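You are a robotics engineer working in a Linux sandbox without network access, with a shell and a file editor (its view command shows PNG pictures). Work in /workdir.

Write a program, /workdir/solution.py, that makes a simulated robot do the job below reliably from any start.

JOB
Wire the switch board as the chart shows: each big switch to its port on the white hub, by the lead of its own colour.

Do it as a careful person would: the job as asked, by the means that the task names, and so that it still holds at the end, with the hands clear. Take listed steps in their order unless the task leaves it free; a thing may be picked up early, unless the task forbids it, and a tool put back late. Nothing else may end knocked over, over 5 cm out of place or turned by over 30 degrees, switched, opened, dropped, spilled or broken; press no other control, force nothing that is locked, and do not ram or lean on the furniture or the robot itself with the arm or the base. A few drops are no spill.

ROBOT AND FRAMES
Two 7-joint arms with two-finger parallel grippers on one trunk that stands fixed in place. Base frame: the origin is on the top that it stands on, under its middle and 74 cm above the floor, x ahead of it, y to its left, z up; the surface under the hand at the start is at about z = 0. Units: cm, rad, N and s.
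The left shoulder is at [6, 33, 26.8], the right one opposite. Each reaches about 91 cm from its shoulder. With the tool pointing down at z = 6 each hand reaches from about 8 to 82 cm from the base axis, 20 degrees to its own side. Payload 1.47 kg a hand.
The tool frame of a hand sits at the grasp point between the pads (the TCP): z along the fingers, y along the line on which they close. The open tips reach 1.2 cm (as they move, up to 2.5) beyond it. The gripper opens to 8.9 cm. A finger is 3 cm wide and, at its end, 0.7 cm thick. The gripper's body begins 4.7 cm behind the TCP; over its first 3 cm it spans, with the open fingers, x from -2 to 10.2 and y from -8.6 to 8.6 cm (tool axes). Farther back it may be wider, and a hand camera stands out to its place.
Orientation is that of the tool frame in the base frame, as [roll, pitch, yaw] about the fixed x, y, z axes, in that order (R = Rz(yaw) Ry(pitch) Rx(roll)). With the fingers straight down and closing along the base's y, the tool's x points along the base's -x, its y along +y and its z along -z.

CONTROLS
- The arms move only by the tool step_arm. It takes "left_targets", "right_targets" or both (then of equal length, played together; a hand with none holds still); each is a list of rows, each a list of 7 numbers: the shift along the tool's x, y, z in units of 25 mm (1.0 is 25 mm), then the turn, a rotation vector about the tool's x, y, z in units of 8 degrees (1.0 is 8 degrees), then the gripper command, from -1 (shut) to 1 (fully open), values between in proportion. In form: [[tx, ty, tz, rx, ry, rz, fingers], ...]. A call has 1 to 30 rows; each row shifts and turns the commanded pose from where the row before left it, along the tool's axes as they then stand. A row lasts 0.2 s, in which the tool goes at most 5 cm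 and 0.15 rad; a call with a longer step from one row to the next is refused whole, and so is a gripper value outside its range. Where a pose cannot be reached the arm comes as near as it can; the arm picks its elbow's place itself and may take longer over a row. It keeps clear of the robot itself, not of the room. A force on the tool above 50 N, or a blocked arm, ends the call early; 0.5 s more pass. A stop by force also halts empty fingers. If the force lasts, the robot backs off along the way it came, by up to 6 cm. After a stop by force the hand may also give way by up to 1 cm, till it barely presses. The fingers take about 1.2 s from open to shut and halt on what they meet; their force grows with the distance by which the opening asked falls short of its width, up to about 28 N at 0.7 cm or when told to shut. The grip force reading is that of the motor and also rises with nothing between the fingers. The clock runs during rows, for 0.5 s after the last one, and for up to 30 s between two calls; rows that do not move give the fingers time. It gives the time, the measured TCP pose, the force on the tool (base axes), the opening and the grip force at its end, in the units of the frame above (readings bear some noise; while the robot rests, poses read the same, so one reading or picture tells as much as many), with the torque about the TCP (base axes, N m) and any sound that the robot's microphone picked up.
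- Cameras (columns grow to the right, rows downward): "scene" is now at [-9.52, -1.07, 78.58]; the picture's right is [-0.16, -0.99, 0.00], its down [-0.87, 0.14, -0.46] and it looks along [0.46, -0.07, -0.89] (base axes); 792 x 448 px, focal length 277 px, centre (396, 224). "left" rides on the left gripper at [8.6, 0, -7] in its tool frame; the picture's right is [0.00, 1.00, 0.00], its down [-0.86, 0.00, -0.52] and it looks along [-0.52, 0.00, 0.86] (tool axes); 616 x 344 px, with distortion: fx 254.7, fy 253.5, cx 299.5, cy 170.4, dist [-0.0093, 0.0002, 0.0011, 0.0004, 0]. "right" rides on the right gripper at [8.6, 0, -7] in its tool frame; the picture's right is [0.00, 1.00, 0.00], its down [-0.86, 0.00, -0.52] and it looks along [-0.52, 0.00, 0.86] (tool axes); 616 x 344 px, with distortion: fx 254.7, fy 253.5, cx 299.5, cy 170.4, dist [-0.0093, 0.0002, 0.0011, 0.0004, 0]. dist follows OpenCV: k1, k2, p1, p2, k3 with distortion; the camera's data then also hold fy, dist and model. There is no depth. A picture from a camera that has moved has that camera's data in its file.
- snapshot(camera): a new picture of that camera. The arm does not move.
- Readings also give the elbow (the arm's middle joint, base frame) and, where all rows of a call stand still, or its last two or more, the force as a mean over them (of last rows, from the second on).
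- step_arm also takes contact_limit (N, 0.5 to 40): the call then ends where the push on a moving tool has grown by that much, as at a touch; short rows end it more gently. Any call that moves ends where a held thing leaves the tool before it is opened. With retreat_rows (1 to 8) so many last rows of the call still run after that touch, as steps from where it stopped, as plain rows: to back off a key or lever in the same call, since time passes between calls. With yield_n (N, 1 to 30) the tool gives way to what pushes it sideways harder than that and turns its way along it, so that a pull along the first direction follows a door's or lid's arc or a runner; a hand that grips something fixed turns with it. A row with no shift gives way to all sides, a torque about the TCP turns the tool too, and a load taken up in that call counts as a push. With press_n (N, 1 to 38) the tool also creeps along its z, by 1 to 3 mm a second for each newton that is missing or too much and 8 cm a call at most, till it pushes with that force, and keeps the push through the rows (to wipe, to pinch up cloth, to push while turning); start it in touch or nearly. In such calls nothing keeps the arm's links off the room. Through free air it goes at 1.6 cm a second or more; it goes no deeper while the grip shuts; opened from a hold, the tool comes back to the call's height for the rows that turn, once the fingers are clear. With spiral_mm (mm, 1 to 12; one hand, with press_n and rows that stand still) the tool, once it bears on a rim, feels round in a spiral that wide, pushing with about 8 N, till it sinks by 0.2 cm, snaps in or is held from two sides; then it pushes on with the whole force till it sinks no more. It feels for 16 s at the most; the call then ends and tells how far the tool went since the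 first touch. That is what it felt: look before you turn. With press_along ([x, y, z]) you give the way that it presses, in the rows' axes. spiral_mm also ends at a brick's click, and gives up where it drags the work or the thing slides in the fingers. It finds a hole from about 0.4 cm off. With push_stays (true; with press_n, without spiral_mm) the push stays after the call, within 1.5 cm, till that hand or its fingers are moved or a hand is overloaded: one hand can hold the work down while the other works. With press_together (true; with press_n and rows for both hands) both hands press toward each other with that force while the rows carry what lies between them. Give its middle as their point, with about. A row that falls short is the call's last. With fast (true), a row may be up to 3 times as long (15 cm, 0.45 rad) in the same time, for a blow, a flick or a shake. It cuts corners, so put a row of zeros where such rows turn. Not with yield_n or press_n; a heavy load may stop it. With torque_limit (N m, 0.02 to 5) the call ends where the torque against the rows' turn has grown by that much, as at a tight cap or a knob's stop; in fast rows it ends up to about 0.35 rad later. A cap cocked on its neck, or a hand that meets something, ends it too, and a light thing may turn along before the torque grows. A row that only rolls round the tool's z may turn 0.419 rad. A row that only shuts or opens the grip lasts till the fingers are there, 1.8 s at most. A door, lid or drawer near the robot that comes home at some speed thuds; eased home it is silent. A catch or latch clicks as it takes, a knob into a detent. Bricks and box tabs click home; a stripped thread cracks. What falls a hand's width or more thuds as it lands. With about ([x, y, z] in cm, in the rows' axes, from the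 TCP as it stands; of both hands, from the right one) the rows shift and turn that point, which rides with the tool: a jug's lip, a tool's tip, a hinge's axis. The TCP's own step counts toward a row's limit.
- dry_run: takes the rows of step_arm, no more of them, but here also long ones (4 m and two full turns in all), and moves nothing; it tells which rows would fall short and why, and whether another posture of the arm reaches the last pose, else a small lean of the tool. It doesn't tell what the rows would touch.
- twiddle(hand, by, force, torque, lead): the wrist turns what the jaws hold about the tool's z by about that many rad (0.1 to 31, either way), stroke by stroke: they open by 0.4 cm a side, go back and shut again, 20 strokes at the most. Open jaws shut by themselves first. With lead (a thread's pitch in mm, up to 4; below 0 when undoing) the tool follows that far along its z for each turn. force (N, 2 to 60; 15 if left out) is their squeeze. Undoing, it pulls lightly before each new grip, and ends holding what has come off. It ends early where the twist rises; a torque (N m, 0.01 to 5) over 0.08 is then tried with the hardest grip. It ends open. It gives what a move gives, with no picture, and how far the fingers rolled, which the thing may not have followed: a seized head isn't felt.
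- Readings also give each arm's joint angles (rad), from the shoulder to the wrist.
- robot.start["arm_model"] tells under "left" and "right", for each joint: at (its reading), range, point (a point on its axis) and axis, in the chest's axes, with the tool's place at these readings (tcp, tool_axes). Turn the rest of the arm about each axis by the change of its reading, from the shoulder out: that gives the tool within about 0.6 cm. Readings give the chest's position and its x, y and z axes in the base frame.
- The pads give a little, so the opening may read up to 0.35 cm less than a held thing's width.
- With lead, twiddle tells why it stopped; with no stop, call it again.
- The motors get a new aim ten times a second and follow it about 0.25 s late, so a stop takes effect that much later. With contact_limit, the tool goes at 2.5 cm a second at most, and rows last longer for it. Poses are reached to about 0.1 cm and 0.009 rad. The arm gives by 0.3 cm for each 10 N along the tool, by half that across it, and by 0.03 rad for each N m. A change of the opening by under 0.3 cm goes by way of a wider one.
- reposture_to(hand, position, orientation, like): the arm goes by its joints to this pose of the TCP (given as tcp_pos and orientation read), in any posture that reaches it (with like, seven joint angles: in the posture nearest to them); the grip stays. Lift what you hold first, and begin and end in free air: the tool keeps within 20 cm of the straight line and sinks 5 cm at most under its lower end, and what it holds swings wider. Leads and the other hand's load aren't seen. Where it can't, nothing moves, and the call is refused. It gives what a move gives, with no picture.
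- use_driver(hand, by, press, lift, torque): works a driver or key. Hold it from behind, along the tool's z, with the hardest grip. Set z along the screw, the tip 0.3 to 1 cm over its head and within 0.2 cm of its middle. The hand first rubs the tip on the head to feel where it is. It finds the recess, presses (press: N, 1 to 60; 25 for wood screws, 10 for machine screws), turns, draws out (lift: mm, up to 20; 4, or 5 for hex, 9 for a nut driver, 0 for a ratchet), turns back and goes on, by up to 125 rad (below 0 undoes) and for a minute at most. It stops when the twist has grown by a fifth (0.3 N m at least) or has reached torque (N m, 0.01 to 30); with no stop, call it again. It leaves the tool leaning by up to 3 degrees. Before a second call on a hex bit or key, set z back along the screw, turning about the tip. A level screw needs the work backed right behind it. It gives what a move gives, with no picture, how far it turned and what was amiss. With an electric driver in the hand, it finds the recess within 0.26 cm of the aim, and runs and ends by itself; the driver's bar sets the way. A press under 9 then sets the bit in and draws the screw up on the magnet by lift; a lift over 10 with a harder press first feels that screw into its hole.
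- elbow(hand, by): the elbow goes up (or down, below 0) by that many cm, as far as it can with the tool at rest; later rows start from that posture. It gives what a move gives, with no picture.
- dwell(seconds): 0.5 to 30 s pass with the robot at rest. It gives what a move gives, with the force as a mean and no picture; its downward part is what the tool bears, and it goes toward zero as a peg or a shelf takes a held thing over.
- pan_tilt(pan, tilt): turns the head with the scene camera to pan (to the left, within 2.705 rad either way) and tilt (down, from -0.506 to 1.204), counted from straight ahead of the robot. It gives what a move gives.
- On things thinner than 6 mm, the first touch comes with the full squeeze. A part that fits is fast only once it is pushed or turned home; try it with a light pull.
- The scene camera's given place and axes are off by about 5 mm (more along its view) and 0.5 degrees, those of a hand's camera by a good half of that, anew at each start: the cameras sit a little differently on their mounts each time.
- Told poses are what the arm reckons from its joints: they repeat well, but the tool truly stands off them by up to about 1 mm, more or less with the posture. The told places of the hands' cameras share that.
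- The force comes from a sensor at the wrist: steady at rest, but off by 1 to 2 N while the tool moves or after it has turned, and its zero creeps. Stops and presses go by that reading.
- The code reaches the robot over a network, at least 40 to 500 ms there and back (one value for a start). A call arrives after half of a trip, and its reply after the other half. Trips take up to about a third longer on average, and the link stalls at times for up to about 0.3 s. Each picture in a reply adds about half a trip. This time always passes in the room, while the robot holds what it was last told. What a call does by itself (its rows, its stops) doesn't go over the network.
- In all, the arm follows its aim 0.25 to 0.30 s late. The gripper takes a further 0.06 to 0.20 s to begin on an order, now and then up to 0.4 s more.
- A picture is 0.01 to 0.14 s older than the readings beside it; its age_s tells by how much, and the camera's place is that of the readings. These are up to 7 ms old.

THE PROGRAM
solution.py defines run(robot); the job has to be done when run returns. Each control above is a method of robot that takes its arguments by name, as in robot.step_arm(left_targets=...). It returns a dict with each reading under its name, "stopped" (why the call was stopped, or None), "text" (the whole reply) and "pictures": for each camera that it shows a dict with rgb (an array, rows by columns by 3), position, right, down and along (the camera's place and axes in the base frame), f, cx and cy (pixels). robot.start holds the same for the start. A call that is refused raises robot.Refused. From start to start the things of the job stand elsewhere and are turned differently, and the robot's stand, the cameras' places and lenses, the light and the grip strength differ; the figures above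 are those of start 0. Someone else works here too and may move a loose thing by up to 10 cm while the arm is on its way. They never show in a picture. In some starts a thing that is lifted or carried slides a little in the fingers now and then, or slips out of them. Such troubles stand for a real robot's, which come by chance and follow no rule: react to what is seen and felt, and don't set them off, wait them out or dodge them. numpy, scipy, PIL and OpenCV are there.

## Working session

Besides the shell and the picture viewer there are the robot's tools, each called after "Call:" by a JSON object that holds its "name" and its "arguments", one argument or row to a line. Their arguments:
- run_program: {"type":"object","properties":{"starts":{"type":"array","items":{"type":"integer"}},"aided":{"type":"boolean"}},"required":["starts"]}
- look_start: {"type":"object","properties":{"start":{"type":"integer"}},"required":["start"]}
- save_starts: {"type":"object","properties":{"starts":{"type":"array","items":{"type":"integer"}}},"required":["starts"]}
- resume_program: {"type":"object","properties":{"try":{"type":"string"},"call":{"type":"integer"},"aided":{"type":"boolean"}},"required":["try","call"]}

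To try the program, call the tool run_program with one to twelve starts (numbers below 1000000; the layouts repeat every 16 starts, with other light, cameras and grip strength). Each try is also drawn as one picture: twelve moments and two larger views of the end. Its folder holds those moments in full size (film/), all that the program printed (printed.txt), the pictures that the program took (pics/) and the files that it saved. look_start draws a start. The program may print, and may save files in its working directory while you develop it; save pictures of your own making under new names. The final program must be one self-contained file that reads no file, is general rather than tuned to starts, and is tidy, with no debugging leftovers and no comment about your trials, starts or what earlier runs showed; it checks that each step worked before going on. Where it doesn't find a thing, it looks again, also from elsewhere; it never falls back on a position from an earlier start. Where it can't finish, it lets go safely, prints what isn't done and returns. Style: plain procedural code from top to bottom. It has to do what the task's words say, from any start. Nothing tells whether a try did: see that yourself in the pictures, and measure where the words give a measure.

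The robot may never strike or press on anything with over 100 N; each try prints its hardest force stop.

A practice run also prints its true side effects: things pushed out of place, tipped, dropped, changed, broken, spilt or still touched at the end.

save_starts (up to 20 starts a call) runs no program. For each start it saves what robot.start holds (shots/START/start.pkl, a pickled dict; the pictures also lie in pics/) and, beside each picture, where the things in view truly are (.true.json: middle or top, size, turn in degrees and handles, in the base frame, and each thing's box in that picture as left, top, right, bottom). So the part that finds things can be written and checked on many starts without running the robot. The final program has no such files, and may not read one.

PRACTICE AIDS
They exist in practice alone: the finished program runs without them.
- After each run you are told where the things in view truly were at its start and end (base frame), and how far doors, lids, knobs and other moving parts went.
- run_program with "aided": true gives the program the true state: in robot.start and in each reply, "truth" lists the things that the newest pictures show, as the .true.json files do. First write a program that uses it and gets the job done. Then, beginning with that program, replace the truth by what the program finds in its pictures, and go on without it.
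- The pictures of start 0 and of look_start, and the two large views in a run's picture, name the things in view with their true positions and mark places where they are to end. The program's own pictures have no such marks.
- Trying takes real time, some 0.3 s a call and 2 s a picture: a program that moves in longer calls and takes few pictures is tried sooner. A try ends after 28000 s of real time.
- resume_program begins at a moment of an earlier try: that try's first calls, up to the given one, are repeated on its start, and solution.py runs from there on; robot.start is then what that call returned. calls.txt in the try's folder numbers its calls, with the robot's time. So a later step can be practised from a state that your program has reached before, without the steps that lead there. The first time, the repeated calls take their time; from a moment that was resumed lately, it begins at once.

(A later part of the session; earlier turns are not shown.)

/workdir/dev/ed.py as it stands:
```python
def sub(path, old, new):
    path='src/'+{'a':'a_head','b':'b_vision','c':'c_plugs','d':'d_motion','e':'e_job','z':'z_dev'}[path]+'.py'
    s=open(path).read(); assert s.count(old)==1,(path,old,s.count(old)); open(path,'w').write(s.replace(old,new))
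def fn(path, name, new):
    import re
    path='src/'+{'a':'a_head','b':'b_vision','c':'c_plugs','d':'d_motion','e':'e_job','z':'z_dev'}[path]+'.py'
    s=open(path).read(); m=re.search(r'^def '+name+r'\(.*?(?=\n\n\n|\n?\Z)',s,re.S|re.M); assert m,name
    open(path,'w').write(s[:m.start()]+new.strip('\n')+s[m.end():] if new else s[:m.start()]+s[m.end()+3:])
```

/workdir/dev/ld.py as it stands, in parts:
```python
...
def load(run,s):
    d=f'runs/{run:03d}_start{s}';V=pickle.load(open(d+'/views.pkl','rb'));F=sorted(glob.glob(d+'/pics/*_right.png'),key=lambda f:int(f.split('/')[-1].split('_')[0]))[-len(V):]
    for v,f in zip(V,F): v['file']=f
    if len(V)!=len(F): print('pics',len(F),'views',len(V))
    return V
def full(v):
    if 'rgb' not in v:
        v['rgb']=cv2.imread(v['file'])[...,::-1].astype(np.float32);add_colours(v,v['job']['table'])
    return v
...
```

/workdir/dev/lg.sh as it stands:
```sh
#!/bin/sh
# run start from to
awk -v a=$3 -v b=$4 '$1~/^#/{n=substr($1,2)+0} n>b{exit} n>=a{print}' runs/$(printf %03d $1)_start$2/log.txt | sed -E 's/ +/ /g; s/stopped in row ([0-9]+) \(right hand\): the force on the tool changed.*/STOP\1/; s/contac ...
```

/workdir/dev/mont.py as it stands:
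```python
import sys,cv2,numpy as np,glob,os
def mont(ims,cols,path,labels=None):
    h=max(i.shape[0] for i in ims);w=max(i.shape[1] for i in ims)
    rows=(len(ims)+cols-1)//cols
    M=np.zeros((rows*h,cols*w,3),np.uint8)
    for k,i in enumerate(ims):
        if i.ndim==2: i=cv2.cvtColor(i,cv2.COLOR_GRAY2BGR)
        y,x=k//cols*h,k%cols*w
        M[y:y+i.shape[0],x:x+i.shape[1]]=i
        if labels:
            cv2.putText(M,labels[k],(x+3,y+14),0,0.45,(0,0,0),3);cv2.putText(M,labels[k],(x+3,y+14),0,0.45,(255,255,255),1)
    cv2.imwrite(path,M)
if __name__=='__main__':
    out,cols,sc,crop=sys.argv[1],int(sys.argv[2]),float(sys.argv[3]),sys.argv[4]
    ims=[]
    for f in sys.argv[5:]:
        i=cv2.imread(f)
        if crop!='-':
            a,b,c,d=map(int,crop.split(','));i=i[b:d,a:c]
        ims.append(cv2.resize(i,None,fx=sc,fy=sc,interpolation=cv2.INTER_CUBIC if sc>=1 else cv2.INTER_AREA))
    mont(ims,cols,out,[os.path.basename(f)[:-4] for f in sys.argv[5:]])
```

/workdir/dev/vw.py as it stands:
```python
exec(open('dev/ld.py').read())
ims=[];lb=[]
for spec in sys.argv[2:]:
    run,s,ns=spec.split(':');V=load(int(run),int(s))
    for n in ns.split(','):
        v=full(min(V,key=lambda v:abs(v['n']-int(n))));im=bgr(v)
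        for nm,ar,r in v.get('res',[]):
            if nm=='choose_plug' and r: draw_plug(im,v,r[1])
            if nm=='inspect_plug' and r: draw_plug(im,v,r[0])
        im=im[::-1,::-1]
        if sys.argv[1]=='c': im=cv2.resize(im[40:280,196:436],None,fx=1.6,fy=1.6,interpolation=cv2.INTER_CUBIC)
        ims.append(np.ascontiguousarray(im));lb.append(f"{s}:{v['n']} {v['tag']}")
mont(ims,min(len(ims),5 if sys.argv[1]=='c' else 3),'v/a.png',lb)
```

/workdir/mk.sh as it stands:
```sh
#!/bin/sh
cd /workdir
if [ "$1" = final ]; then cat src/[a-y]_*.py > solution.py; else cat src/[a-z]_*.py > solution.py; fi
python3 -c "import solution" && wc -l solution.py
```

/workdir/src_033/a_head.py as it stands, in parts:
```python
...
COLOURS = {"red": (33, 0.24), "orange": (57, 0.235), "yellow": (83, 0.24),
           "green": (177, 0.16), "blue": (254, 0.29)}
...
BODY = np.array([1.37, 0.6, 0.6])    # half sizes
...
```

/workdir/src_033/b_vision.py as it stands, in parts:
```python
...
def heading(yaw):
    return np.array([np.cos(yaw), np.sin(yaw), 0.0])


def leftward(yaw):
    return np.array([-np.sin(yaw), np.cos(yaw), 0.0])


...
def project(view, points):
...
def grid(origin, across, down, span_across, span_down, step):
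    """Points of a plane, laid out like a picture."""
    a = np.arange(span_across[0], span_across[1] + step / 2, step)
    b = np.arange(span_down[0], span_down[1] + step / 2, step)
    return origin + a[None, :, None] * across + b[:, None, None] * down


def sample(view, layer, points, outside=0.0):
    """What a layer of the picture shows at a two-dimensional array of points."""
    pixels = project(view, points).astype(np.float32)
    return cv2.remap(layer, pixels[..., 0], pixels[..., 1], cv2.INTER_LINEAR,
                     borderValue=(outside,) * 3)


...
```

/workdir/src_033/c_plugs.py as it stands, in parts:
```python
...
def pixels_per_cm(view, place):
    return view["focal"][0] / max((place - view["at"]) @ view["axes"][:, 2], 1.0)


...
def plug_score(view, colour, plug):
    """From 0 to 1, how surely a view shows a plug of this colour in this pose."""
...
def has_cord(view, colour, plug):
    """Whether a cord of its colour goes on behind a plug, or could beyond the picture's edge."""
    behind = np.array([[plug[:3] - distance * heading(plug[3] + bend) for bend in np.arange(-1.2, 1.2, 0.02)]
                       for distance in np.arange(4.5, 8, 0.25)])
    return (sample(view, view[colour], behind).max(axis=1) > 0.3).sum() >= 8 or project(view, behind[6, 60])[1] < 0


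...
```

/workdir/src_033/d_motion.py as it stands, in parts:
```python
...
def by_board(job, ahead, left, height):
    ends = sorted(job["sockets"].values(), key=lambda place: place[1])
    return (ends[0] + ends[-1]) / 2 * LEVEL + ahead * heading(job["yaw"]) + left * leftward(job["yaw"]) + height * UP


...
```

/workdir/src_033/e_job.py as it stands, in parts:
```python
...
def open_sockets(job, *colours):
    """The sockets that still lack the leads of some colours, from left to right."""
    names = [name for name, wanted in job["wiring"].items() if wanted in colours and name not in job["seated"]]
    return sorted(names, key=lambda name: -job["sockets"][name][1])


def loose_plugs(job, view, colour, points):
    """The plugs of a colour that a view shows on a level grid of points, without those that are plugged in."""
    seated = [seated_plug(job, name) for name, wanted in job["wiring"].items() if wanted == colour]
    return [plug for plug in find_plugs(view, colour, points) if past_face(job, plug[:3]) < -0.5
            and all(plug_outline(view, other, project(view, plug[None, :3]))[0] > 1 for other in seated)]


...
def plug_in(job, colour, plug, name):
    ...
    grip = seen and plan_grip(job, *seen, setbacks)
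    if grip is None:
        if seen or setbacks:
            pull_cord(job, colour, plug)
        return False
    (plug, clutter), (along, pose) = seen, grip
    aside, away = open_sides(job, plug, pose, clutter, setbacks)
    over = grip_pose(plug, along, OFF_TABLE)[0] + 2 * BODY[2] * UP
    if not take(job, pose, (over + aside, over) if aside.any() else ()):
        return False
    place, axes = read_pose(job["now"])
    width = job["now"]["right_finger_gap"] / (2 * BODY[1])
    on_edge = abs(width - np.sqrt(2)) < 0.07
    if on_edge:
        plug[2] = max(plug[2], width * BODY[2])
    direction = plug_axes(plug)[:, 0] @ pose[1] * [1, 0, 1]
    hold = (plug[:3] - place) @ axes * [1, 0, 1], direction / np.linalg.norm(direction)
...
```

View /workdir/v/a.png

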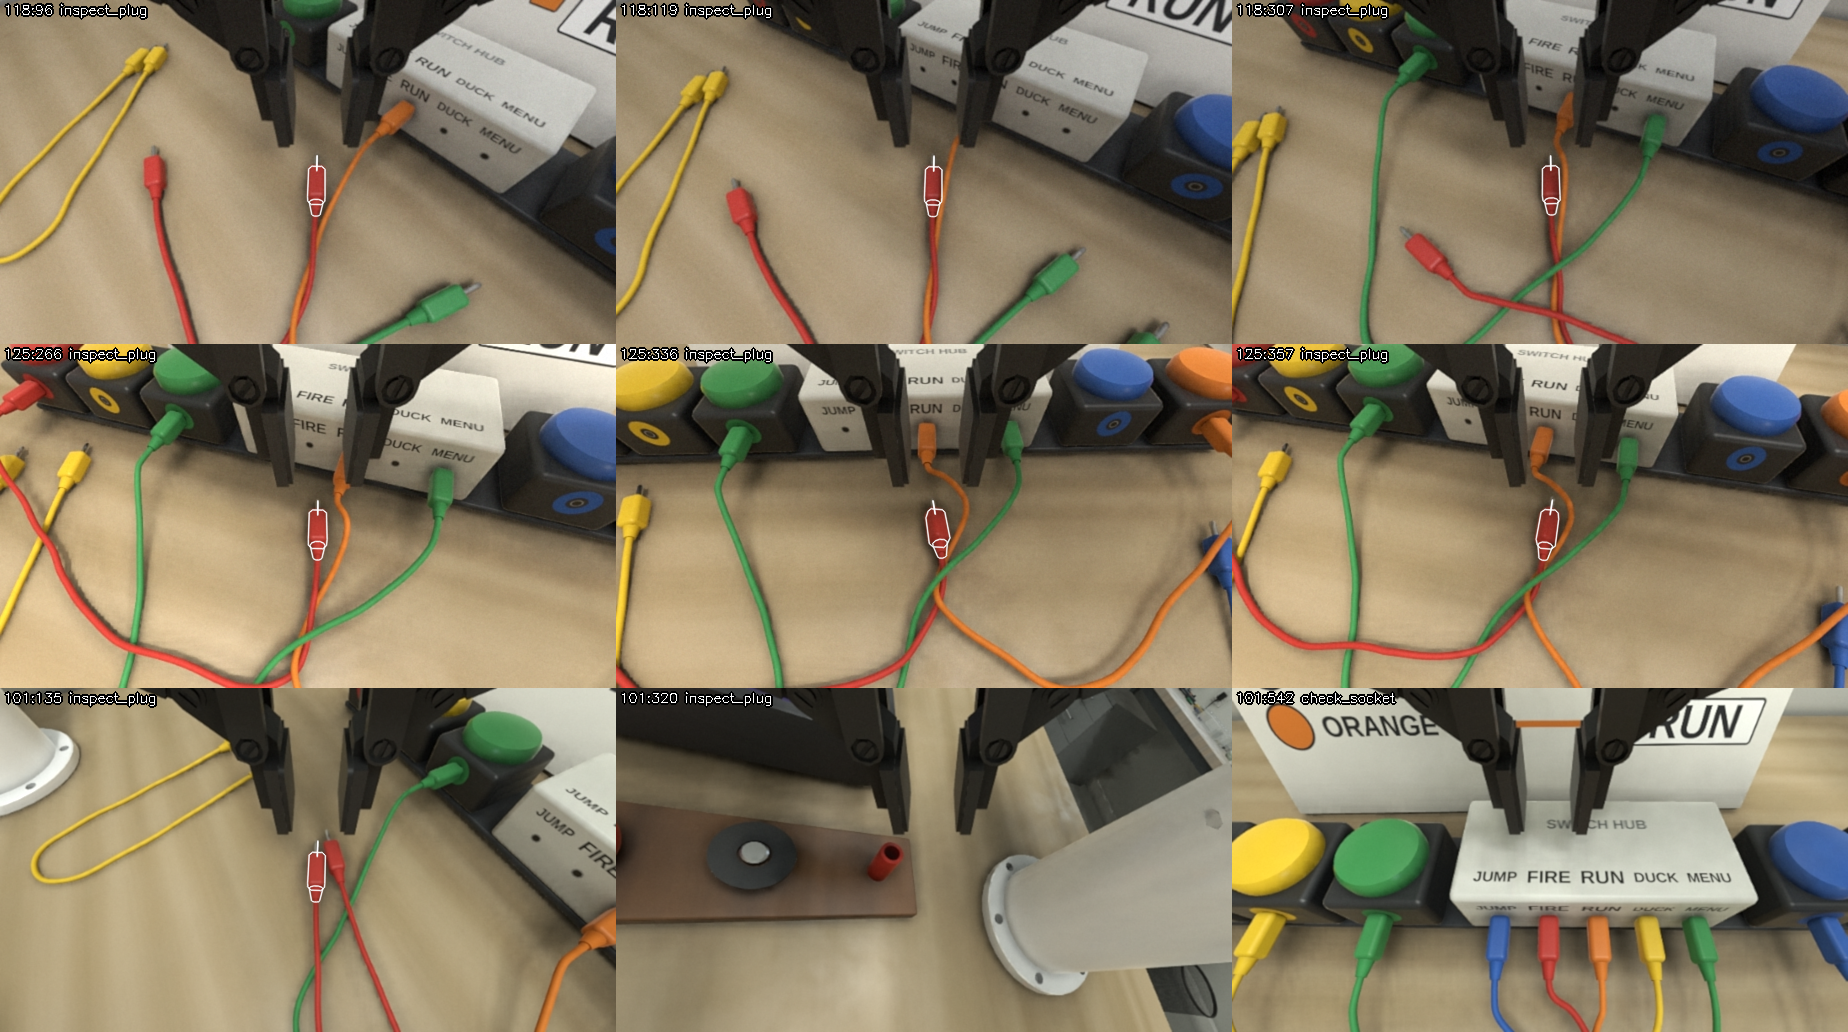

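```bash
cd /workdir; cat dev/ld.py; grep -h "< choose_plug" runs/0{20,22,31,33}*/log.txt | awk -F'[][]' '{split($2,a," "); if (a[2]<-30 || a[1]<17) print}'; dev/lg.sh 33 101 303 332 110 | grep -v "^ *#" ; dev/lg.sh 33 101 470 505 110 | grep -v "^ *#"
```

```text
import glob,pickle,json,sys,time
DBG={}
sys.path.insert(0,'dev')
from mont import mont
for f in sorted(glob.glob('src/[a-y]_*.py')): exec(compile(open(f).read(),f,'exec'))
np.set_printoptions(precision=3,suppress=True,linewidth=200)
def old_view(p,table=None):
    v=make_view(p);h=p['cam'];r=p['reading']
    v['tool']=(np.array(r[h+'_tcp_pos']),Rotation.from_euler('xyz',r[h+'_orientation']).as_matrix());v['gap']=r[h+'_finger_gap']
    v['told']=(v['at'],v['axes']);v['truth']=p.get('truth')
    return v if table is None else add_colours(v,table)
def bgr(v): return np.ascontiguousarray(np.clip(v['rgb'],0,255).astype(np.uint8)[...,::-1])
PAL={'red':(0,0,255),'orange':(0,140,255),'yellow':(0,255,255),'green':(0,200,0),'blue':(255,80,0)}
def cm(v): return sum(v[c][...,None]*np.array(PAL[c],np.float32) for c in PAL)
def draw_plug(im,v,plug,sc=1,col=(255,255,255),off=(0,0)):
    A=plug_axes(plug)
    for part in (BODY_CORNERS,SLEEVE_CORNERS,np.array([[1.2,0,0],[2.6,0,0],[2.6,0,.01]])):
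        h=cv2.convexHull(((project(v,plug[:3]+part@A.T)-off+0.5)*sc-0.5).astype(np.float32))
        cv2.polylines(im,[(h*16).astype(np.int32)],True,col,1,cv2.LINE_AA,4)
def crop_plug(v,plug,half=45,sc=3,draw=True):
    c=project(v,plug[:3]).round().astype(int);im=cv2.copyMakeBorder(bgr(v),400,400,400,400,0)
    c=np.clip(c,-300,[900,640])
    im=cv2.resize(im[c[1]+400-half:c[1]+400+half,c[0]+400-half:c[0]+400+half],None,fx=sc,fy=sc,interpolation=cv2.INTER_CUBIC)
    if draw: draw_plug(im,v,plug,sc,off=c-half)
    return im
def terr(T,colour,plug):
    L=[t for t in T or [] if t['name']==colour+' plug']
    if not L: return np.full(4,99.)
    t=min(L,key=lambda t:np.linalg.norm(t['centre']-plug[:3]))
    d=plug[:3]+0.1*heading(plug[3])-t['centre']
    return np.array([d@heading(plug[3]),d@leftward(plug[3]),d[2],(np.degrees(plug[3])-t['yaw'])%180-90])
def load(run,s):
    d=f'runs/{run:03d}_start{s}';V=pickle.load(open(d+'/views.pkl','rb'));F=sorted(glob.glob(d+'/pics/*_right.png'),key=lambda f:int(f.split('/')[-1].split('_')[0]))[-len(V):]
    for v,f in zip(V,F): v['file']=f
    if len(V)!=len(F): print('pics',len(F),'views',len(V))
    return V
def full(v):
    if 'rgb' not in v:
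        v['rgb']=cv2.imread(v['file'])[...,::-1].astype(np.float32);add_colours(v,v['job']['table'])
    return v
def NOTE(*a): pass
def TERR(*a): pass
< choose_plug None 
< choose_plug (red, [16.55  3.93  0.6   1.48  0.    0.  ], red) 
< choose_plug (red, [14.28  6.67  0.6   1.6   0.    0.  ], red) 
< choose_plug (red, [16.22  3.82  0.6   1.63  0.    0.  ], red) 
< choose_plug (red, [12.92 -5.04  0.6   2.06  0.    0.  ], red) 
< choose_plug None 
< choose_plug None 
< choose_plug None 
< choose_plug None 
< choose_plug None 
< choose_plug None 
< choose_plug None 
< choose_plug None 
< choose_plug None 
< choose_plug None 
< choose_plug None 
< choose_plug (blue, [ 16.4  -13.18   0.6   -1.54   0.     0.  ], blue) 
< choose_plug None 
< choose_plug None 
< choose_plug None 
< choose_plug None 
< choose_plug (red, [ 21.22 -37.81   0.6    1.4    0.     0.  ], 1) 
< choose_plug (red, [ 21.24 -37.85   0.6    1.41   0.     0.  ], 1) 
< choose_plug None 
< choose_plug None 
< choose_plug None 
< choose_plug None 
< choose_plug None 
< choose_plug None 
< choose_plug None 
< choose_plug None 
 > push_home [41.44 17.2 3.3 ] [3.38 0. 2.05]
 < push_home True 
 < insert True 
< plug_in True 
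> let_go 
< let_go None 
> choose_plug 
 look 314 choose_plug
< choose_plug (red, [ 21.22 -37.81 0.6 1.4 0. 0. ], 1) 
> plug_in red [ 21.22 -37.81 0.6 1.4 0. 0. ] 1
 > inspect_plug red [ 21.22 -37.81 0.6 1.4 0. 0. ]
 look 316 inspect_plug
 look 318 inspect_plug
 look 320 inspect_plug
 < inspect_plug None 
 > pull_cord red [ 21.22 -37.81 0.6 1.4 0. 0. ]
 look 322 pull_cord
 look 324 pull_cord
 look 326 pull_cord
 < pull_cord None 
< plug_in False 
> let_go 
< let_go None 
> choose_plug 
 look 332 choose_plug
< choose_plug (red, [26.12 6.06 0.6 1.08 0. 0. ], 1) 
> plug_in red [26.12 6.06 0.6 1.08 0. 0. ] 1
 > inspect_plug red [26.12 6.06 0.6 1.08 0. 0. ]
< plug_in False 
> let_go 
< let_go None 
> choose_plug 
 look 479 choose_plug
< choose_plug (red, [ 21.24 -37.85 0.6 1.41 0. 0. ], 1) 
> plug_in red [ 21.24 -37.85 0.6 1.41 0. 0. ] 1
 > inspect_plug red [ 21.24 -37.85 0.6 1.41 0. 0. ]
 look 481 inspect_plug
 look 483 inspect_plug
 look 485 inspect_plug
 < inspect_plug None 
 > pull_cord red [ 21.24 -37.85 0.6 1.41 0. 0. ]
 look 487 pull_cord
 look 489 pull_cord
 look 491 pull_cord
 < pull_cord None 
< plug_in False 
> let_go 
< let_go None 
> choose_plug 
 look 497 choose_plug
< choose_plug (red, [24.14 -8.63 0.6 2.91 0. 0. ], 1) 
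> plug_in red [24.14 -8.63 0.6 2.91 0. 0. ] 1
 > inspect_plug red [24.14 -8.63 0.6 2.91 0. 0. ]
 look 499 inspect_plug
 look 501 inspect_plug
 look 503 inspect_plug
 < inspect_plug ([24.13 -8.56 0.6 2.93 0. 0. ], (<(904, 3)>, <(904,)>)) [-0.19 -0.03 -0.2 -0.04 0. ]
 > plan_grip [24.13 -8.56 0.6 2.93 0. 0. ] (<(904, 3)>, <(904,)>) 4
 < plan_grip (-0.60, ([24.72 -8.69 2.9 ], R[-0.21 0. 0. ])) 
 > open_sides [24.13 -8.56 0.6 2.93 0. 0. ] ([24.72 -8.69 2.9 ], R[-0.21 0. 0. ]) (<(904, 3)>, <(904,)>) 4
 < open_sides ([1.57 0.18 0. ], [ 3.42 -0.73 0. ]) 
 > take ([24.72 -8.69 2.9 ], R[-0.21 0. 0. ]) ([26.29 -8.51 3.84], [24.72 -8.69 3.84])
```

```bash
cd /workdir; cat > dev/t30.py <<'E'
# all wide-view detections, with the truth and measures of the cord behind each
exec(open('dev/ld.py').read())
out=[]
has_cord=lambda *a:True
for run in map(int,sys.argv[2:]):
  for d in sorted(glob.glob(f'runs/{run:03d}_start*')):
    s=int(d.split('start')[1])
    for v in load(run,s):
        if v['tag']!='choose_plug': continue
        job=v['job'];w=full(dict(v))
        pts=grid(by_board(job,0,0,BODY[2]),leftward(job["yaw"]),heading(job["yaw"]),(-45,45),(-42,0),0.1)
        for c in COLOURS:
            if not open_sockets(job,c): continue
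            for p in loose_plugs(job,w,c,pts):
                behind=np.array([[p[:3]-r*heading(p[3]+b) for b in np.arange(-1.2,1.2,0.02)] for r in np.arange(3,8,0.25)])
                T=[project(w,np.array(t['centre'])) for t in v['truth'] or [] if t['name']==c+' plug']
                e=min([np.linalg.norm(t-project(w,p[:3])) for t in T]+[999])/pixels_per_cm(w,p[:3])
                out.append(dict(run=run,s=s,n=v['n'],c=c,p=p,e=e,score=plug_score(w,c,p),B=sample(w,w[c],behind),edge=project(w,behind[12,60])))
pickle.dump(out,open(sys.argv[1],'wb'))
E
(timeout 560 python3 dev/t30.py v/d1.pkl 33 &  timeout 560 python3 dev/t30.py v/d2.pkl 31 22; wait)
cat > dev/t31.py <<'E'
exec(open('dev/ld.py').read())
D=sum([pickle.load(open(f,'rb')) for f in glob.glob('v/d[12].pkl')],[])
print(len(D),sum(d['e']>1.5 for d in D))
from collections import Counter
for true in (1,0):
    print(true,sorted(Counter((int((d['B'][6:].max(1)>0.3).sum()),bool(d['edge'][1]<0)) for d in D if (d['e']<1.5)==true).items()))
for d in D:
    n=(d['B'][6:].max(1)>0.3).sum()
    if d['e']>1.5 and (n>=8 or d['edge'][1]<0): print(d['run'],d['s'],d['n'],d['c'],d['p'][[0,1,3]].round(1),'e%.1f sc%.2f'%(d['e'],d['score']),n,d['edge'].round(),(d['B']>0.3).sum(1))
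E
python3 dev/t31.py | head -40
```

```text
2085 124
1 [((0, False), 19), ((0, True), 25), ((1, False), 1), ((1, True), 1), ((2, False), 1), ((3, False), 2), ((3, True), 4), ((4, True), 2), ((5, False), 1), ((5, True), 4), ((6, False), 1), ((7, False), 3), ((7, True), 6), ((8, False), 4), ((8, True), 9), ((9, False), 9), ((9, True), 24), ((10, False), 30), ((10, True), 29), ((11, False), 60), ((11, True), 19), ((12, False), 48), ((12, True), 12), ((13, False), 39), ((13, True), 11), ((14, False), 1588), ((14, True), 9)]
0 [((0, False), 102), ((0, True), 22)]
31 22 17 red [ 25.5 -27.5   0.2] e39.8 sc0.90 0 [ -75. -102.] [0 0 0 0 0 0 0 0 0 0 0 0 0 0 0 0 0 0 0 0]
31 22 49 red [ 25.9 -28.    1.3] e38.5 sc0.90 0 [-87. -16.] [0 0 0 0 0 0 0 0 0 0 0 0 0 0 0 0 0 0 0 0]
31 22 106 red [ 25.4 -27.3   0.1] e35.5 sc0.90 0 [ -61. -106.] [0 0 0 0 0 0 0 0 0 0 0 0 0 0 0 0 0 0 0 0]
31 22 127 red [ 25.4 -27.3   0.1] e34.7 sc0.90 0 [ -59. -107.] [0 0 0 0 0 0 0 0 0 0 0 0 0 0 0 0 0 0 0 0]
31 22 162 red [ 25.5 -27.4   0.2] e35.5 sc0.90 0 [ -66. -101.] [0 0 0 0 0 0 0 0 0 0 0 0 0 0 0 0 0 0 0 0]
31 22 191 red [ 25.4 -27.4   0.2] e35.5 sc0.90 0 [ -73. -102.] [0 0 0 0 0 0 0 0 0 0 0 0 0 0 0 0 0 0 0 0]
31 22 224 red [ 25.9 -27.9   1.2] e36.1 sc0.90 0 [-89. -23.] [0 0 0 0 0 0 0 0 0 0 0 0 0 0 0 0 0 0 0 0]
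31 22 269 red [ 25.4 -27.5   0.3] e35.7 sc0.90 0 [-76. -97.] [0 0 0 0 0 0 0 0 0 0 0 0 0 0 0 0 0 0 0 0]
31 22 334 red [ 25.4 -27.3   0.1] e35.1 sc0.90 0 [ -64. -106.] [0 0 0 0 0 0 0 0 0 0 0 0 0 0 0 0 0 0 0 0]
22 22 17 red [ 25.6 -27.4   0.1] e40.0 sc0.90 0 [ -59. -104.] [0 0 0 0 0 0 0 0 0 0 0 0 0 0 0 0 0 0 0 0]
22 22 50 red [ 25.6 -27.4  -0. ] e38.3 sc0.90 0 [ -46. -102.] [0 0 0 0 0 0 0 0 0 0 0 0 0 0 0 0 0 0 0 0]
22 22 81 red [ 25.5 -27.5   0.2] e36.2 sc0.90 0 [ -73. -102.] [0 0 0 0 0 0 0 0 0 0 0 0 0 0 0 0 0 0 0 0]
22 22 125 red [ 25.5 -27.4   0. ] e34.6 sc0.90 0 [ -59. -109.] [0 0 0 0 0 0 0 0 0 0 0 0 0 0 0 0 0 0 0 0]
22 22 155 red [ 25.5 -27.4   0.1] e35.4 sc0.90 0 [ -64. -106.] [0 0 0 0 0 0 0 0 0 0 0 0 0 0 0 0 0 0 0 0]
22 22 185 red [ 25.5 -27.5   0. ] e35.6 sc0.90 0 [ -55. -105.] [0 0 0 0 0 0 0 0 0 0 0 0 0 0 0 0 0 0 0 0]
22 22 266 red [ 25.6 -27.5   0. ] e35.4 sc0.90 0 [ -58. -107.] [0 0 0 0 0 0 0 0 0 0 0 0 0 0 0 0 0 0 0 0]
22 22 332 red [ 25.5 -27.5   0.2] e35.4 sc0.90 0 [ -69. -104.] [0 0 0 0 0 0 0 0 0 0 0 0 0 0 0 0 0 0 0 0]
33 118 17 red [ 26.2 -27.9   1.4] e40.7 sc0.90 0 [-73.  -4.] [0 0 0 0 0 0 0 0 0 0 0 0 0 0 0 0 0 0 0 0]
33 118 51 red [ 26.1 -27.9   1.3] e38.7 sc0.90 0 [-81. -13.] [0 0 0 0 0 0 0 0 0 0 0 0 0 0 0 0 0 0 0 0]
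33 118 86 red [ 26.2 -27.9   1.3] e36.6 sc0.90 0 [-80. -11.] [0 0 0 0 0 0 0 0 0 0 0 0 0 0 0 0 0 0 0 0]
33 118 109 red [ 26.2 -27.9   1.3] e35.9 sc0.90 0 [-80.  -6.] [0 0 0 0 0 0 0 0 0 0 0 0 0 0 0 0 0 0 0 0]
33 118 297 red [ 26.2 -27.9   1.4] e35.6 sc0.90 0 [-74.  -2.] [0 0 0 0 0 0 0 0 0 0 0 0 0 0 0 0 0 0 0 0]
```

```bash
cd /workdir; python3 - <<'E'
exec(open('dev/ld.py').read())
D=sum([pickle.load(open(f,'rb')) for f in glob.glob('v/d[12].pkl')],[])
from collections import Counter
print(Counter((d['run'],d['s']) for d in D if d['e']>1.5))
print([(d['n'],d['p'][:2].round(1),round(d['e'],1),d['edge'].round(),(d['B']>0.3).sum(1)) for d in D if (d['run'],d['s'])==(33,101) and d['n'] in(314,479)])
print([int((d['B'][:6].max(1)>0.3).sum()) for d in D if d['e']<1.5 and d['edge'][1]<0 and (d['B'][6:].max(1)>0.3).sum()<8])
print(Counter(int((d['B'][:6].max(1)>0.3).sum()) for d in D if d['e']>1.5))
E
python3 dev/vw.py f 33:101:314,479,326
```

```text
Counter({(22, 22): 18, (33, 101): 18, (33, 118): 18, (33, 125): 17, (31, 22): 13, (22, 8): 7, (31, 101): 6, (22, 12): 6, (22, 29): 6, (22, 15): 5, (33, 114): 3, (33, 121): 3, (31, 108): 1, (31, 110): 1, (33, 112): 1, (33, 113): 1})
[(314, array([ 21.2, -38.7]), np.float64(42.3), array([102.,  22.]), array([0, 0, 0, 0, 0, 0, 0, 0, 0, 0, 0, 0, 0, 0, 0, 0, 0, 0, 0, 0])), (314, array([26.2,  6.2]), np.float64(0.3), array([494.,  35.]), array([13, 14,  9,  6,  5,  6,  6,  4,  4,  5,  7,  8,  7,  6,  7,  6,  6,  6,  5,  6])), (314, array([28.3,  9.5]), np.float64(0.2), array([517.,  66.]), array([29, 27, 26, 23, 22, 22, 21, 20, 19, 17, 15, 12, 10,  8,  7,  7,  6,  6,  3,  3])), (479, array([ 21.2, -38.7]), np.float64(29.5), array([103.,  21.]), array([0, 0, 0, 0, 0, 0, 0, 0, 0, 0, 0, 0, 0, 0, 0, 0, 0, 0, 0, 0])), (479, array([24.1, -8.6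]), np.float64(0.5), array([364., 108.]), array([6, 7, 6, 6, 6, 5, 6, 5, 4, 4, 5, 5, 5, 5, 5, 5, 4, 5, 4, 4]))]
[6, 6, 2, 0, 2, 0, 2, 0, 0, 0, 6, 0, 6, 6, 6, 6, 6, 1, 6, 0, 6, 1, 0, 0, 0, 0, 0, 0, 4, 0, 0, 0, 0, 0, 0, 2, 0, 6, 1, 2, 6, 6]
Counter({0: 78, 1: 19, 3: 7, 6: 6, 5: 5, 4: 5, 2: 4})
```

View /workdir/v/a.png

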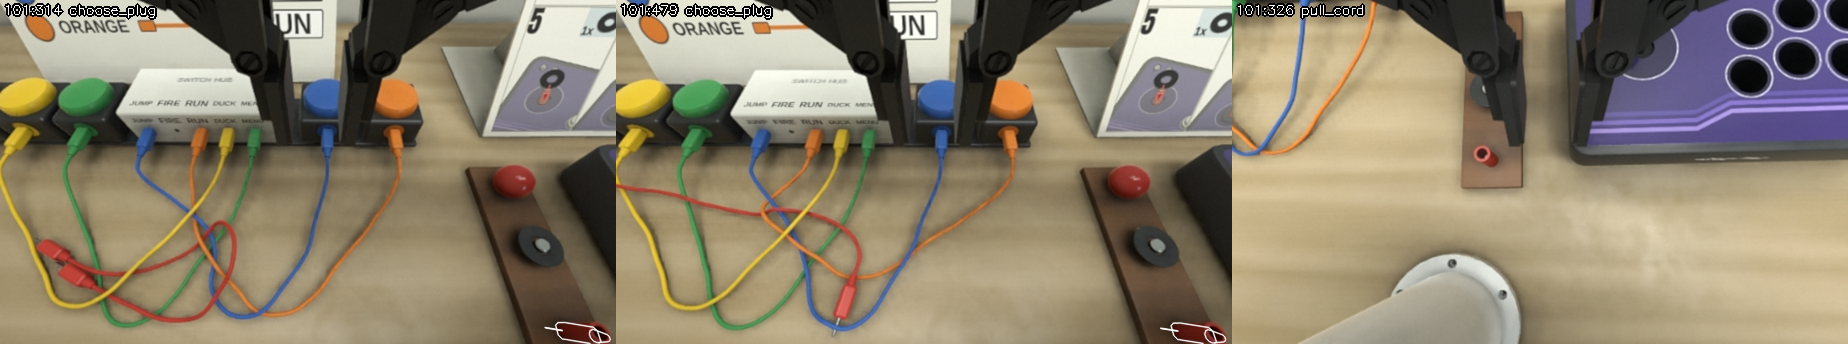

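```bash
cd /workdir; python3 - <<'E'
exec(open('dev/ed.py').read())
sub('c','''"""Whether a cord of its colour goes on behind a plug, or could beyond the picture's edge."""''','''"""Whether a cord of its colour goes on behind a plug."""''')
sub('c',' >= 8 or project(view, behind[6, 60])[1] < 0',' >= 8')
sub('e','(over + aside, over) if aside.any() else ()','(over + aside, over) if aside.any() and setbacks % 2 == 0 else ()')
E
./mk.sh
```

```text
1298 solution.py
```

Call:
{"name": "run_program", "arguments": {
  "starts": [118,125,101,113],
  "aided": true
}}

```text
start 118: the program ran to its end; ended at 1110 s after 555 calls; force stops 0; side effects: none; picture: runs/034_start118/film.png
truly, at the start (base frame, cm): yellow lead middle [26.1, 26.6, 0.3]; yellow plug middle [35.3, 33.7, 0.6], turned 117.0 degrees; yellow plug middle [36.6, 32.8, 0.6], turned 129.0 degrees; red lead middle [20.4, 15.2, 0.5]; red plug middle [30.5, 21.0, 0.6], turned -64.0 degrees; red plug middle [32.3, 15.2, 0.6], turned -88.0 degrees; orange lead middle [27.0, 10.5, 0.3]; orange plug middle [39.3, 13.0, 0.6], turned 84.0 degrees; orange plug middle [38.3, 7.1, 0.6], turned 95.0 degrees; green lead middle [25.5, 2.0, 0.3]; green plug middle [37.5, 0.1, 0.6], turned 63.0 degrees; green plug middle [35.8, -5.0, 0.6], turned 67.0 degrees; blue lead middle [23.9, -16.1, 0.3]; blue plug middle [34.8, -10.3, 0.6], turned 105.0 degrees; blue plug middle [36.2, -15.6, 0.6], turned 105.0 degrees; switch board middle [49.9, 12.4, 3.1], turned -91.0 degrees
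truly, at the end (base frame, cm): yellow lead middle [34.6, 18.2, 1.8]; yellow plug middle [45.0, 30.0, 3.3], turned 89.0 degrees; yellow plug middle [44.7, 6.5, 3.3], turned 89.0 degrees; red lead middle [36.8, 22.8, 1.9]; red plug middle [45.1, 36.9, 3.3], turned -90.0 degrees; red plug middle [44.7, 12.4, 3.3], turned 90.0 degrees; orange lead middle [37.4, 2.6, 1.9]; orange plug middle [44.7, 9.5, 3.3], turned 88.0 degrees; orange plug middle [44.5, -12.0, 3.3], turned 89.0 degrees; green lead middle [35.4, 14.5, 1.6]; green plug middle [44.9, 23.0, 3.3], turned 89.0 degrees; green plug middle [44.7, 3.4, 3.3], turned 89.0 degrees; blue lead middle [33.8, 5.7, 1.6]; blue plug middle [44.8, 15.4, 3.3], turned 89.0 degrees; blue plug middle [44.6, -4.5, 3.3], turned 89.0 degrees; switch board middle [49.9, 12.4, 3.1], turned -91.0 degrees
OOrrG~gGRrRBByy~yYY t 1109.6 cpu 83

start 125: the program ran to its end; ended at 1101 s after 673 calls; force stops 0; side effects: none; picture: runs/034_start125/film.png
truly, at the start (base frame, cm): yellow lead middle [24.9, 17.6, 0.3]; yellow plug middle [35.0, 24.5, 0.6], turned 111.0 degrees; yellow plug middle [37.0, 19.4, 0.6], turned 111.0 degrees; red lead middle [18.1, 8.5, 0.3]; red plug middle [29.8, 12.7, 0.6], turned 98.0 degrees; red plug middle [30.0, 7.6, 0.6], turned 99.0 degrees; orange lead middle [21.6, 3.9, 0.3]; orange plug middle [34.5, 3.7, 0.6], turned 86.0 degrees; orange plug middle [32.2, -0.6, 0.6], turned 76.0 degrees; green lead middle [23.3, -4.8, 0.3]; green plug middle [35.1, -8.5, 0.6], turned 59.0 degrees; green plug middle [32.1, -13.2, 0.6], turned 58.0 degrees; blue lead middle [20.4, -19.7, 0.3]; blue plug middle [32.6, -21.1, 0.6], turned 71.0 degrees; blue plug middle [30.7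, -26.3, 0.6], turned 71.0 degrees; switch board middle [46.0, 1.0, 3.1], turned -90.0 degrees
truly, at the end (base frame, cm): yellow lead middle [31.1, 8.6, 1.7]; yellow plug middle [40.9, 18.5, 3.3], turned 90.0 degrees; yellow plug middle [40.9, -5.0, 3.3], turned 90.0 degrees; red lead middle [31.4, 11.8, 1.4]; red plug middle [40.9, 25.5, 3.3], turned 90.0 degrees; red plug middle [40.9, 1.0, 3.3], turned 90.0 degrees; orange lead middle [33.2, -8.8, 2.2]; orange plug middle [40.9, -2.0, 3.3], turned 90.0 degrees; orange plug middle [40.9, -23.5, 3.3], turned 89.0 degrees; green lead middle [30.2, 1.6, 1.5]; green plug middle [40.9, 11.5, 3.3], turned 90.0 degrees; green plug middle [40.9, -8.0, 3.3], turned 90.0 degrees; blue lead middle [32.4, -6.1, 2.5]; blue plug middle [40.9, 4.0, 3.3], turned 90.0 degrees; blue plug middle [40.9, -16.0, 3.3], turned 90.0 degrees; switch board middle [46.0, 1.0, 3.1], turned -90.0 degrees
OOrG~gGrRrr~rrr~rRYYBbbB t 1101.2 cpu 94

start 101: the program ran to its end; ended at 913 s after 423 calls; force stops 0; side effects: none; picture: runs/034_start101/film.png
truly, at the start (base frame, cm): yellow lead middle [17.2, 20.8, 0.3]; yellow plug middle [28.0, 26.6, 0.6], turned 105.0 degrees; yellow plug middle [29.4, 21.2, 0.6], turned 105.0 degrees; red lead middle [19.8, 5.0, 0.3]; red plug middle [29.6, 12.5, 0.6], turned 113.0 degrees; red plug middle [31.8, 7.5, 0.6], turned 113.0 degrees; orange lead middle [22.3, -0.3, 0.3]; orange plug middle [34.4, 2.1, 0.6], turned 97.0 degrees; orange plug middle [34.1, -3.1, 0.6], turned 88.0 degrees; green lead middle [20.1, -9.8, 0.3]; green plug middle [31.8, -6.2, 0.6], turned 94.0 degrees; green plug middle [32.3, -11.7, 0.6], turned 94.0 degrees; blue lead middle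 [14.5, -16.5, 0.3]; blue plug middle [26.8, -16.6, 0.6], turned 75.0 degrees; blue plug middle [25.4, -21.9, 0.6], turned 76.0 degrees; switch board middle [45.1, -0.4, 3.1], turned -91.0 degrees
truly, at the end (base frame, cm): yellow lead middle [29.9, 5.1, 1.7]; yellow plug middle [40.3, 17.1, 3.3], turned 89.0 degrees; yellow plug middle [40.1, -6.4, 3.3], turned 89.0 degrees; red lead middle [33.4, 9.1, 2.2]; red plug middle [40.4, 24.1, 3.3], turned -89.0 degrees; red plug middle [40.2, -0.4, 3.3], turned -91.0 degrees; orange lead middle [32.5, -9.4, 2.1]; orange plug middle [40.1, -3.4, 3.3], turned 89.0 degrees; orange plug middle [40.0, -24.9, 3.3], turned 89.0 degrees; green lead middle [29.4, 0.3, 1.3]; green plug middle [40.3, 10.1, 3.3], turned 90.0 degrees; green plug middle [40.1, -9.4, 3.3], turned 90.0 degrees; blue lead middle [29.4, -7.7, 1.5]; blue plug middle [40.2, 2.6, 3.3], turned 90.0 degrees; blue plug middle [40.0, -17.4, 3.3], turned 89.0 degrees; switch board middle [45.3, -0.4, 3.1], turned -91.0 degrees
OOGGrrBbbBRRYY t 912.8 cpu 63

start 113: the program ran to its end; ended at 766 s after 461 calls; force stops 0; side effects: none; picture: runs/034_start113/film.png
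truly, at the start (base frame, cm): yellow lead middle [11.1, 19.3, 0.3]; yellow plug middle [23.5, 23.7, 0.6], turned 106.0 degrees; yellow plug middle [22.2, 18.4, 0.6], turned 109.0 degrees; red lead middle [18.1, 12.9, 0.3]; red plug middle [29.9, 14.5, 0.6], turned 86.0 degrees; red plug middle [30.1, 9.2, 0.6], turned 87.0 degrees; orange lead middle [17.1, -2.0, 0.3]; orange plug middle [28.1, 3.4, 0.6], turned 103.0 degrees; orange plug middle [29.3, -1.9, 0.6], turned 103.0 degrees; green lead middle [18.6, -11.1, 0.6]; green plug middle [30.2, -9.2, 0.6], turned 92.0 degrees; green plug middle [30.4, -14.7, 0.6], turned 92.0 degrees; blue lead middle [6.8, -14.9, 0.3]; blue plug middle [18.0, -9.9, 0.6], turned 102.0 degrees; blue plug middle [19.1, -15.3, 0.6], turned 101.0 degrees; wiring chart middle [53.9, 1.0, 14.0], turned -90.0 degrees
truly, at the end (base frame, cm): yellow lead middle [28.9, 6.5, 2.3]; yellow plug middle [35.8, 18.5, 3.3], turned 90.0 degrees; yellow plug middle [35.9, -5.0, 3.3], turned 90.0 degrees; red lead middle [25.9, 13.3, 1.3]; red plug middle [35.9, 25.5, 3.3], turned 90.0 degrees; red plug middle [35.9, 1.0, 3.3], turned 90.0 degrees; orange lead middle [26.4, -9.6, 1.9]; orange plug middle [35.8, -2.0, 3.3], turned 90.0 degrees; orange plug middle [35.9, -23.5, 3.3], turned 90.0 degrees; green lead middle [27.1, -1.9, 2.2]; green plug middle [35.9, 11.5, 3.3], turned 90.0 degrees; green plug middle [35.9, -8.0, 3.3], turned 90.0 degrees; blue lead middle [25.1, -6.3, 1.5]; blue plug middle [35.9, 4.0, 3.3], turned 90.0 degrees; blue plug middle [35.9, -16.0, 3.3], turned 90.0 degrees; switch board middle [41.0, 1.0, 3.1], turned -90.0 degrees
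OOGGbbRRBByyYY t 765.9 cpu 52
```

```bash
cd /workdir && cat mk.sh && ./mk.sh final && wc -l solution.py && grep -n "NOTE\|DBG\|TERR\|truth" solution.py; awk 'length>120' solution.py | wc -l; python -c "import ast;ast.parse(open('solution.py').read())"; ls
```

```text
#!/bin/sh
cd /workdir
if [ "$1" = final ]; then cat src/[a-y]_*.py > solution.py; else cat src/[a-z]_*.py > solution.py; fi
python3 -c "import solution" && wc -l solution.py
1210 solution.py
1210 solution.py
0
dev
mk.sh
pics
runs
shots
solution.py
solution_025.py
src
src_006
src_014
src_020
src_022
src_025
src_033
start0
v
```

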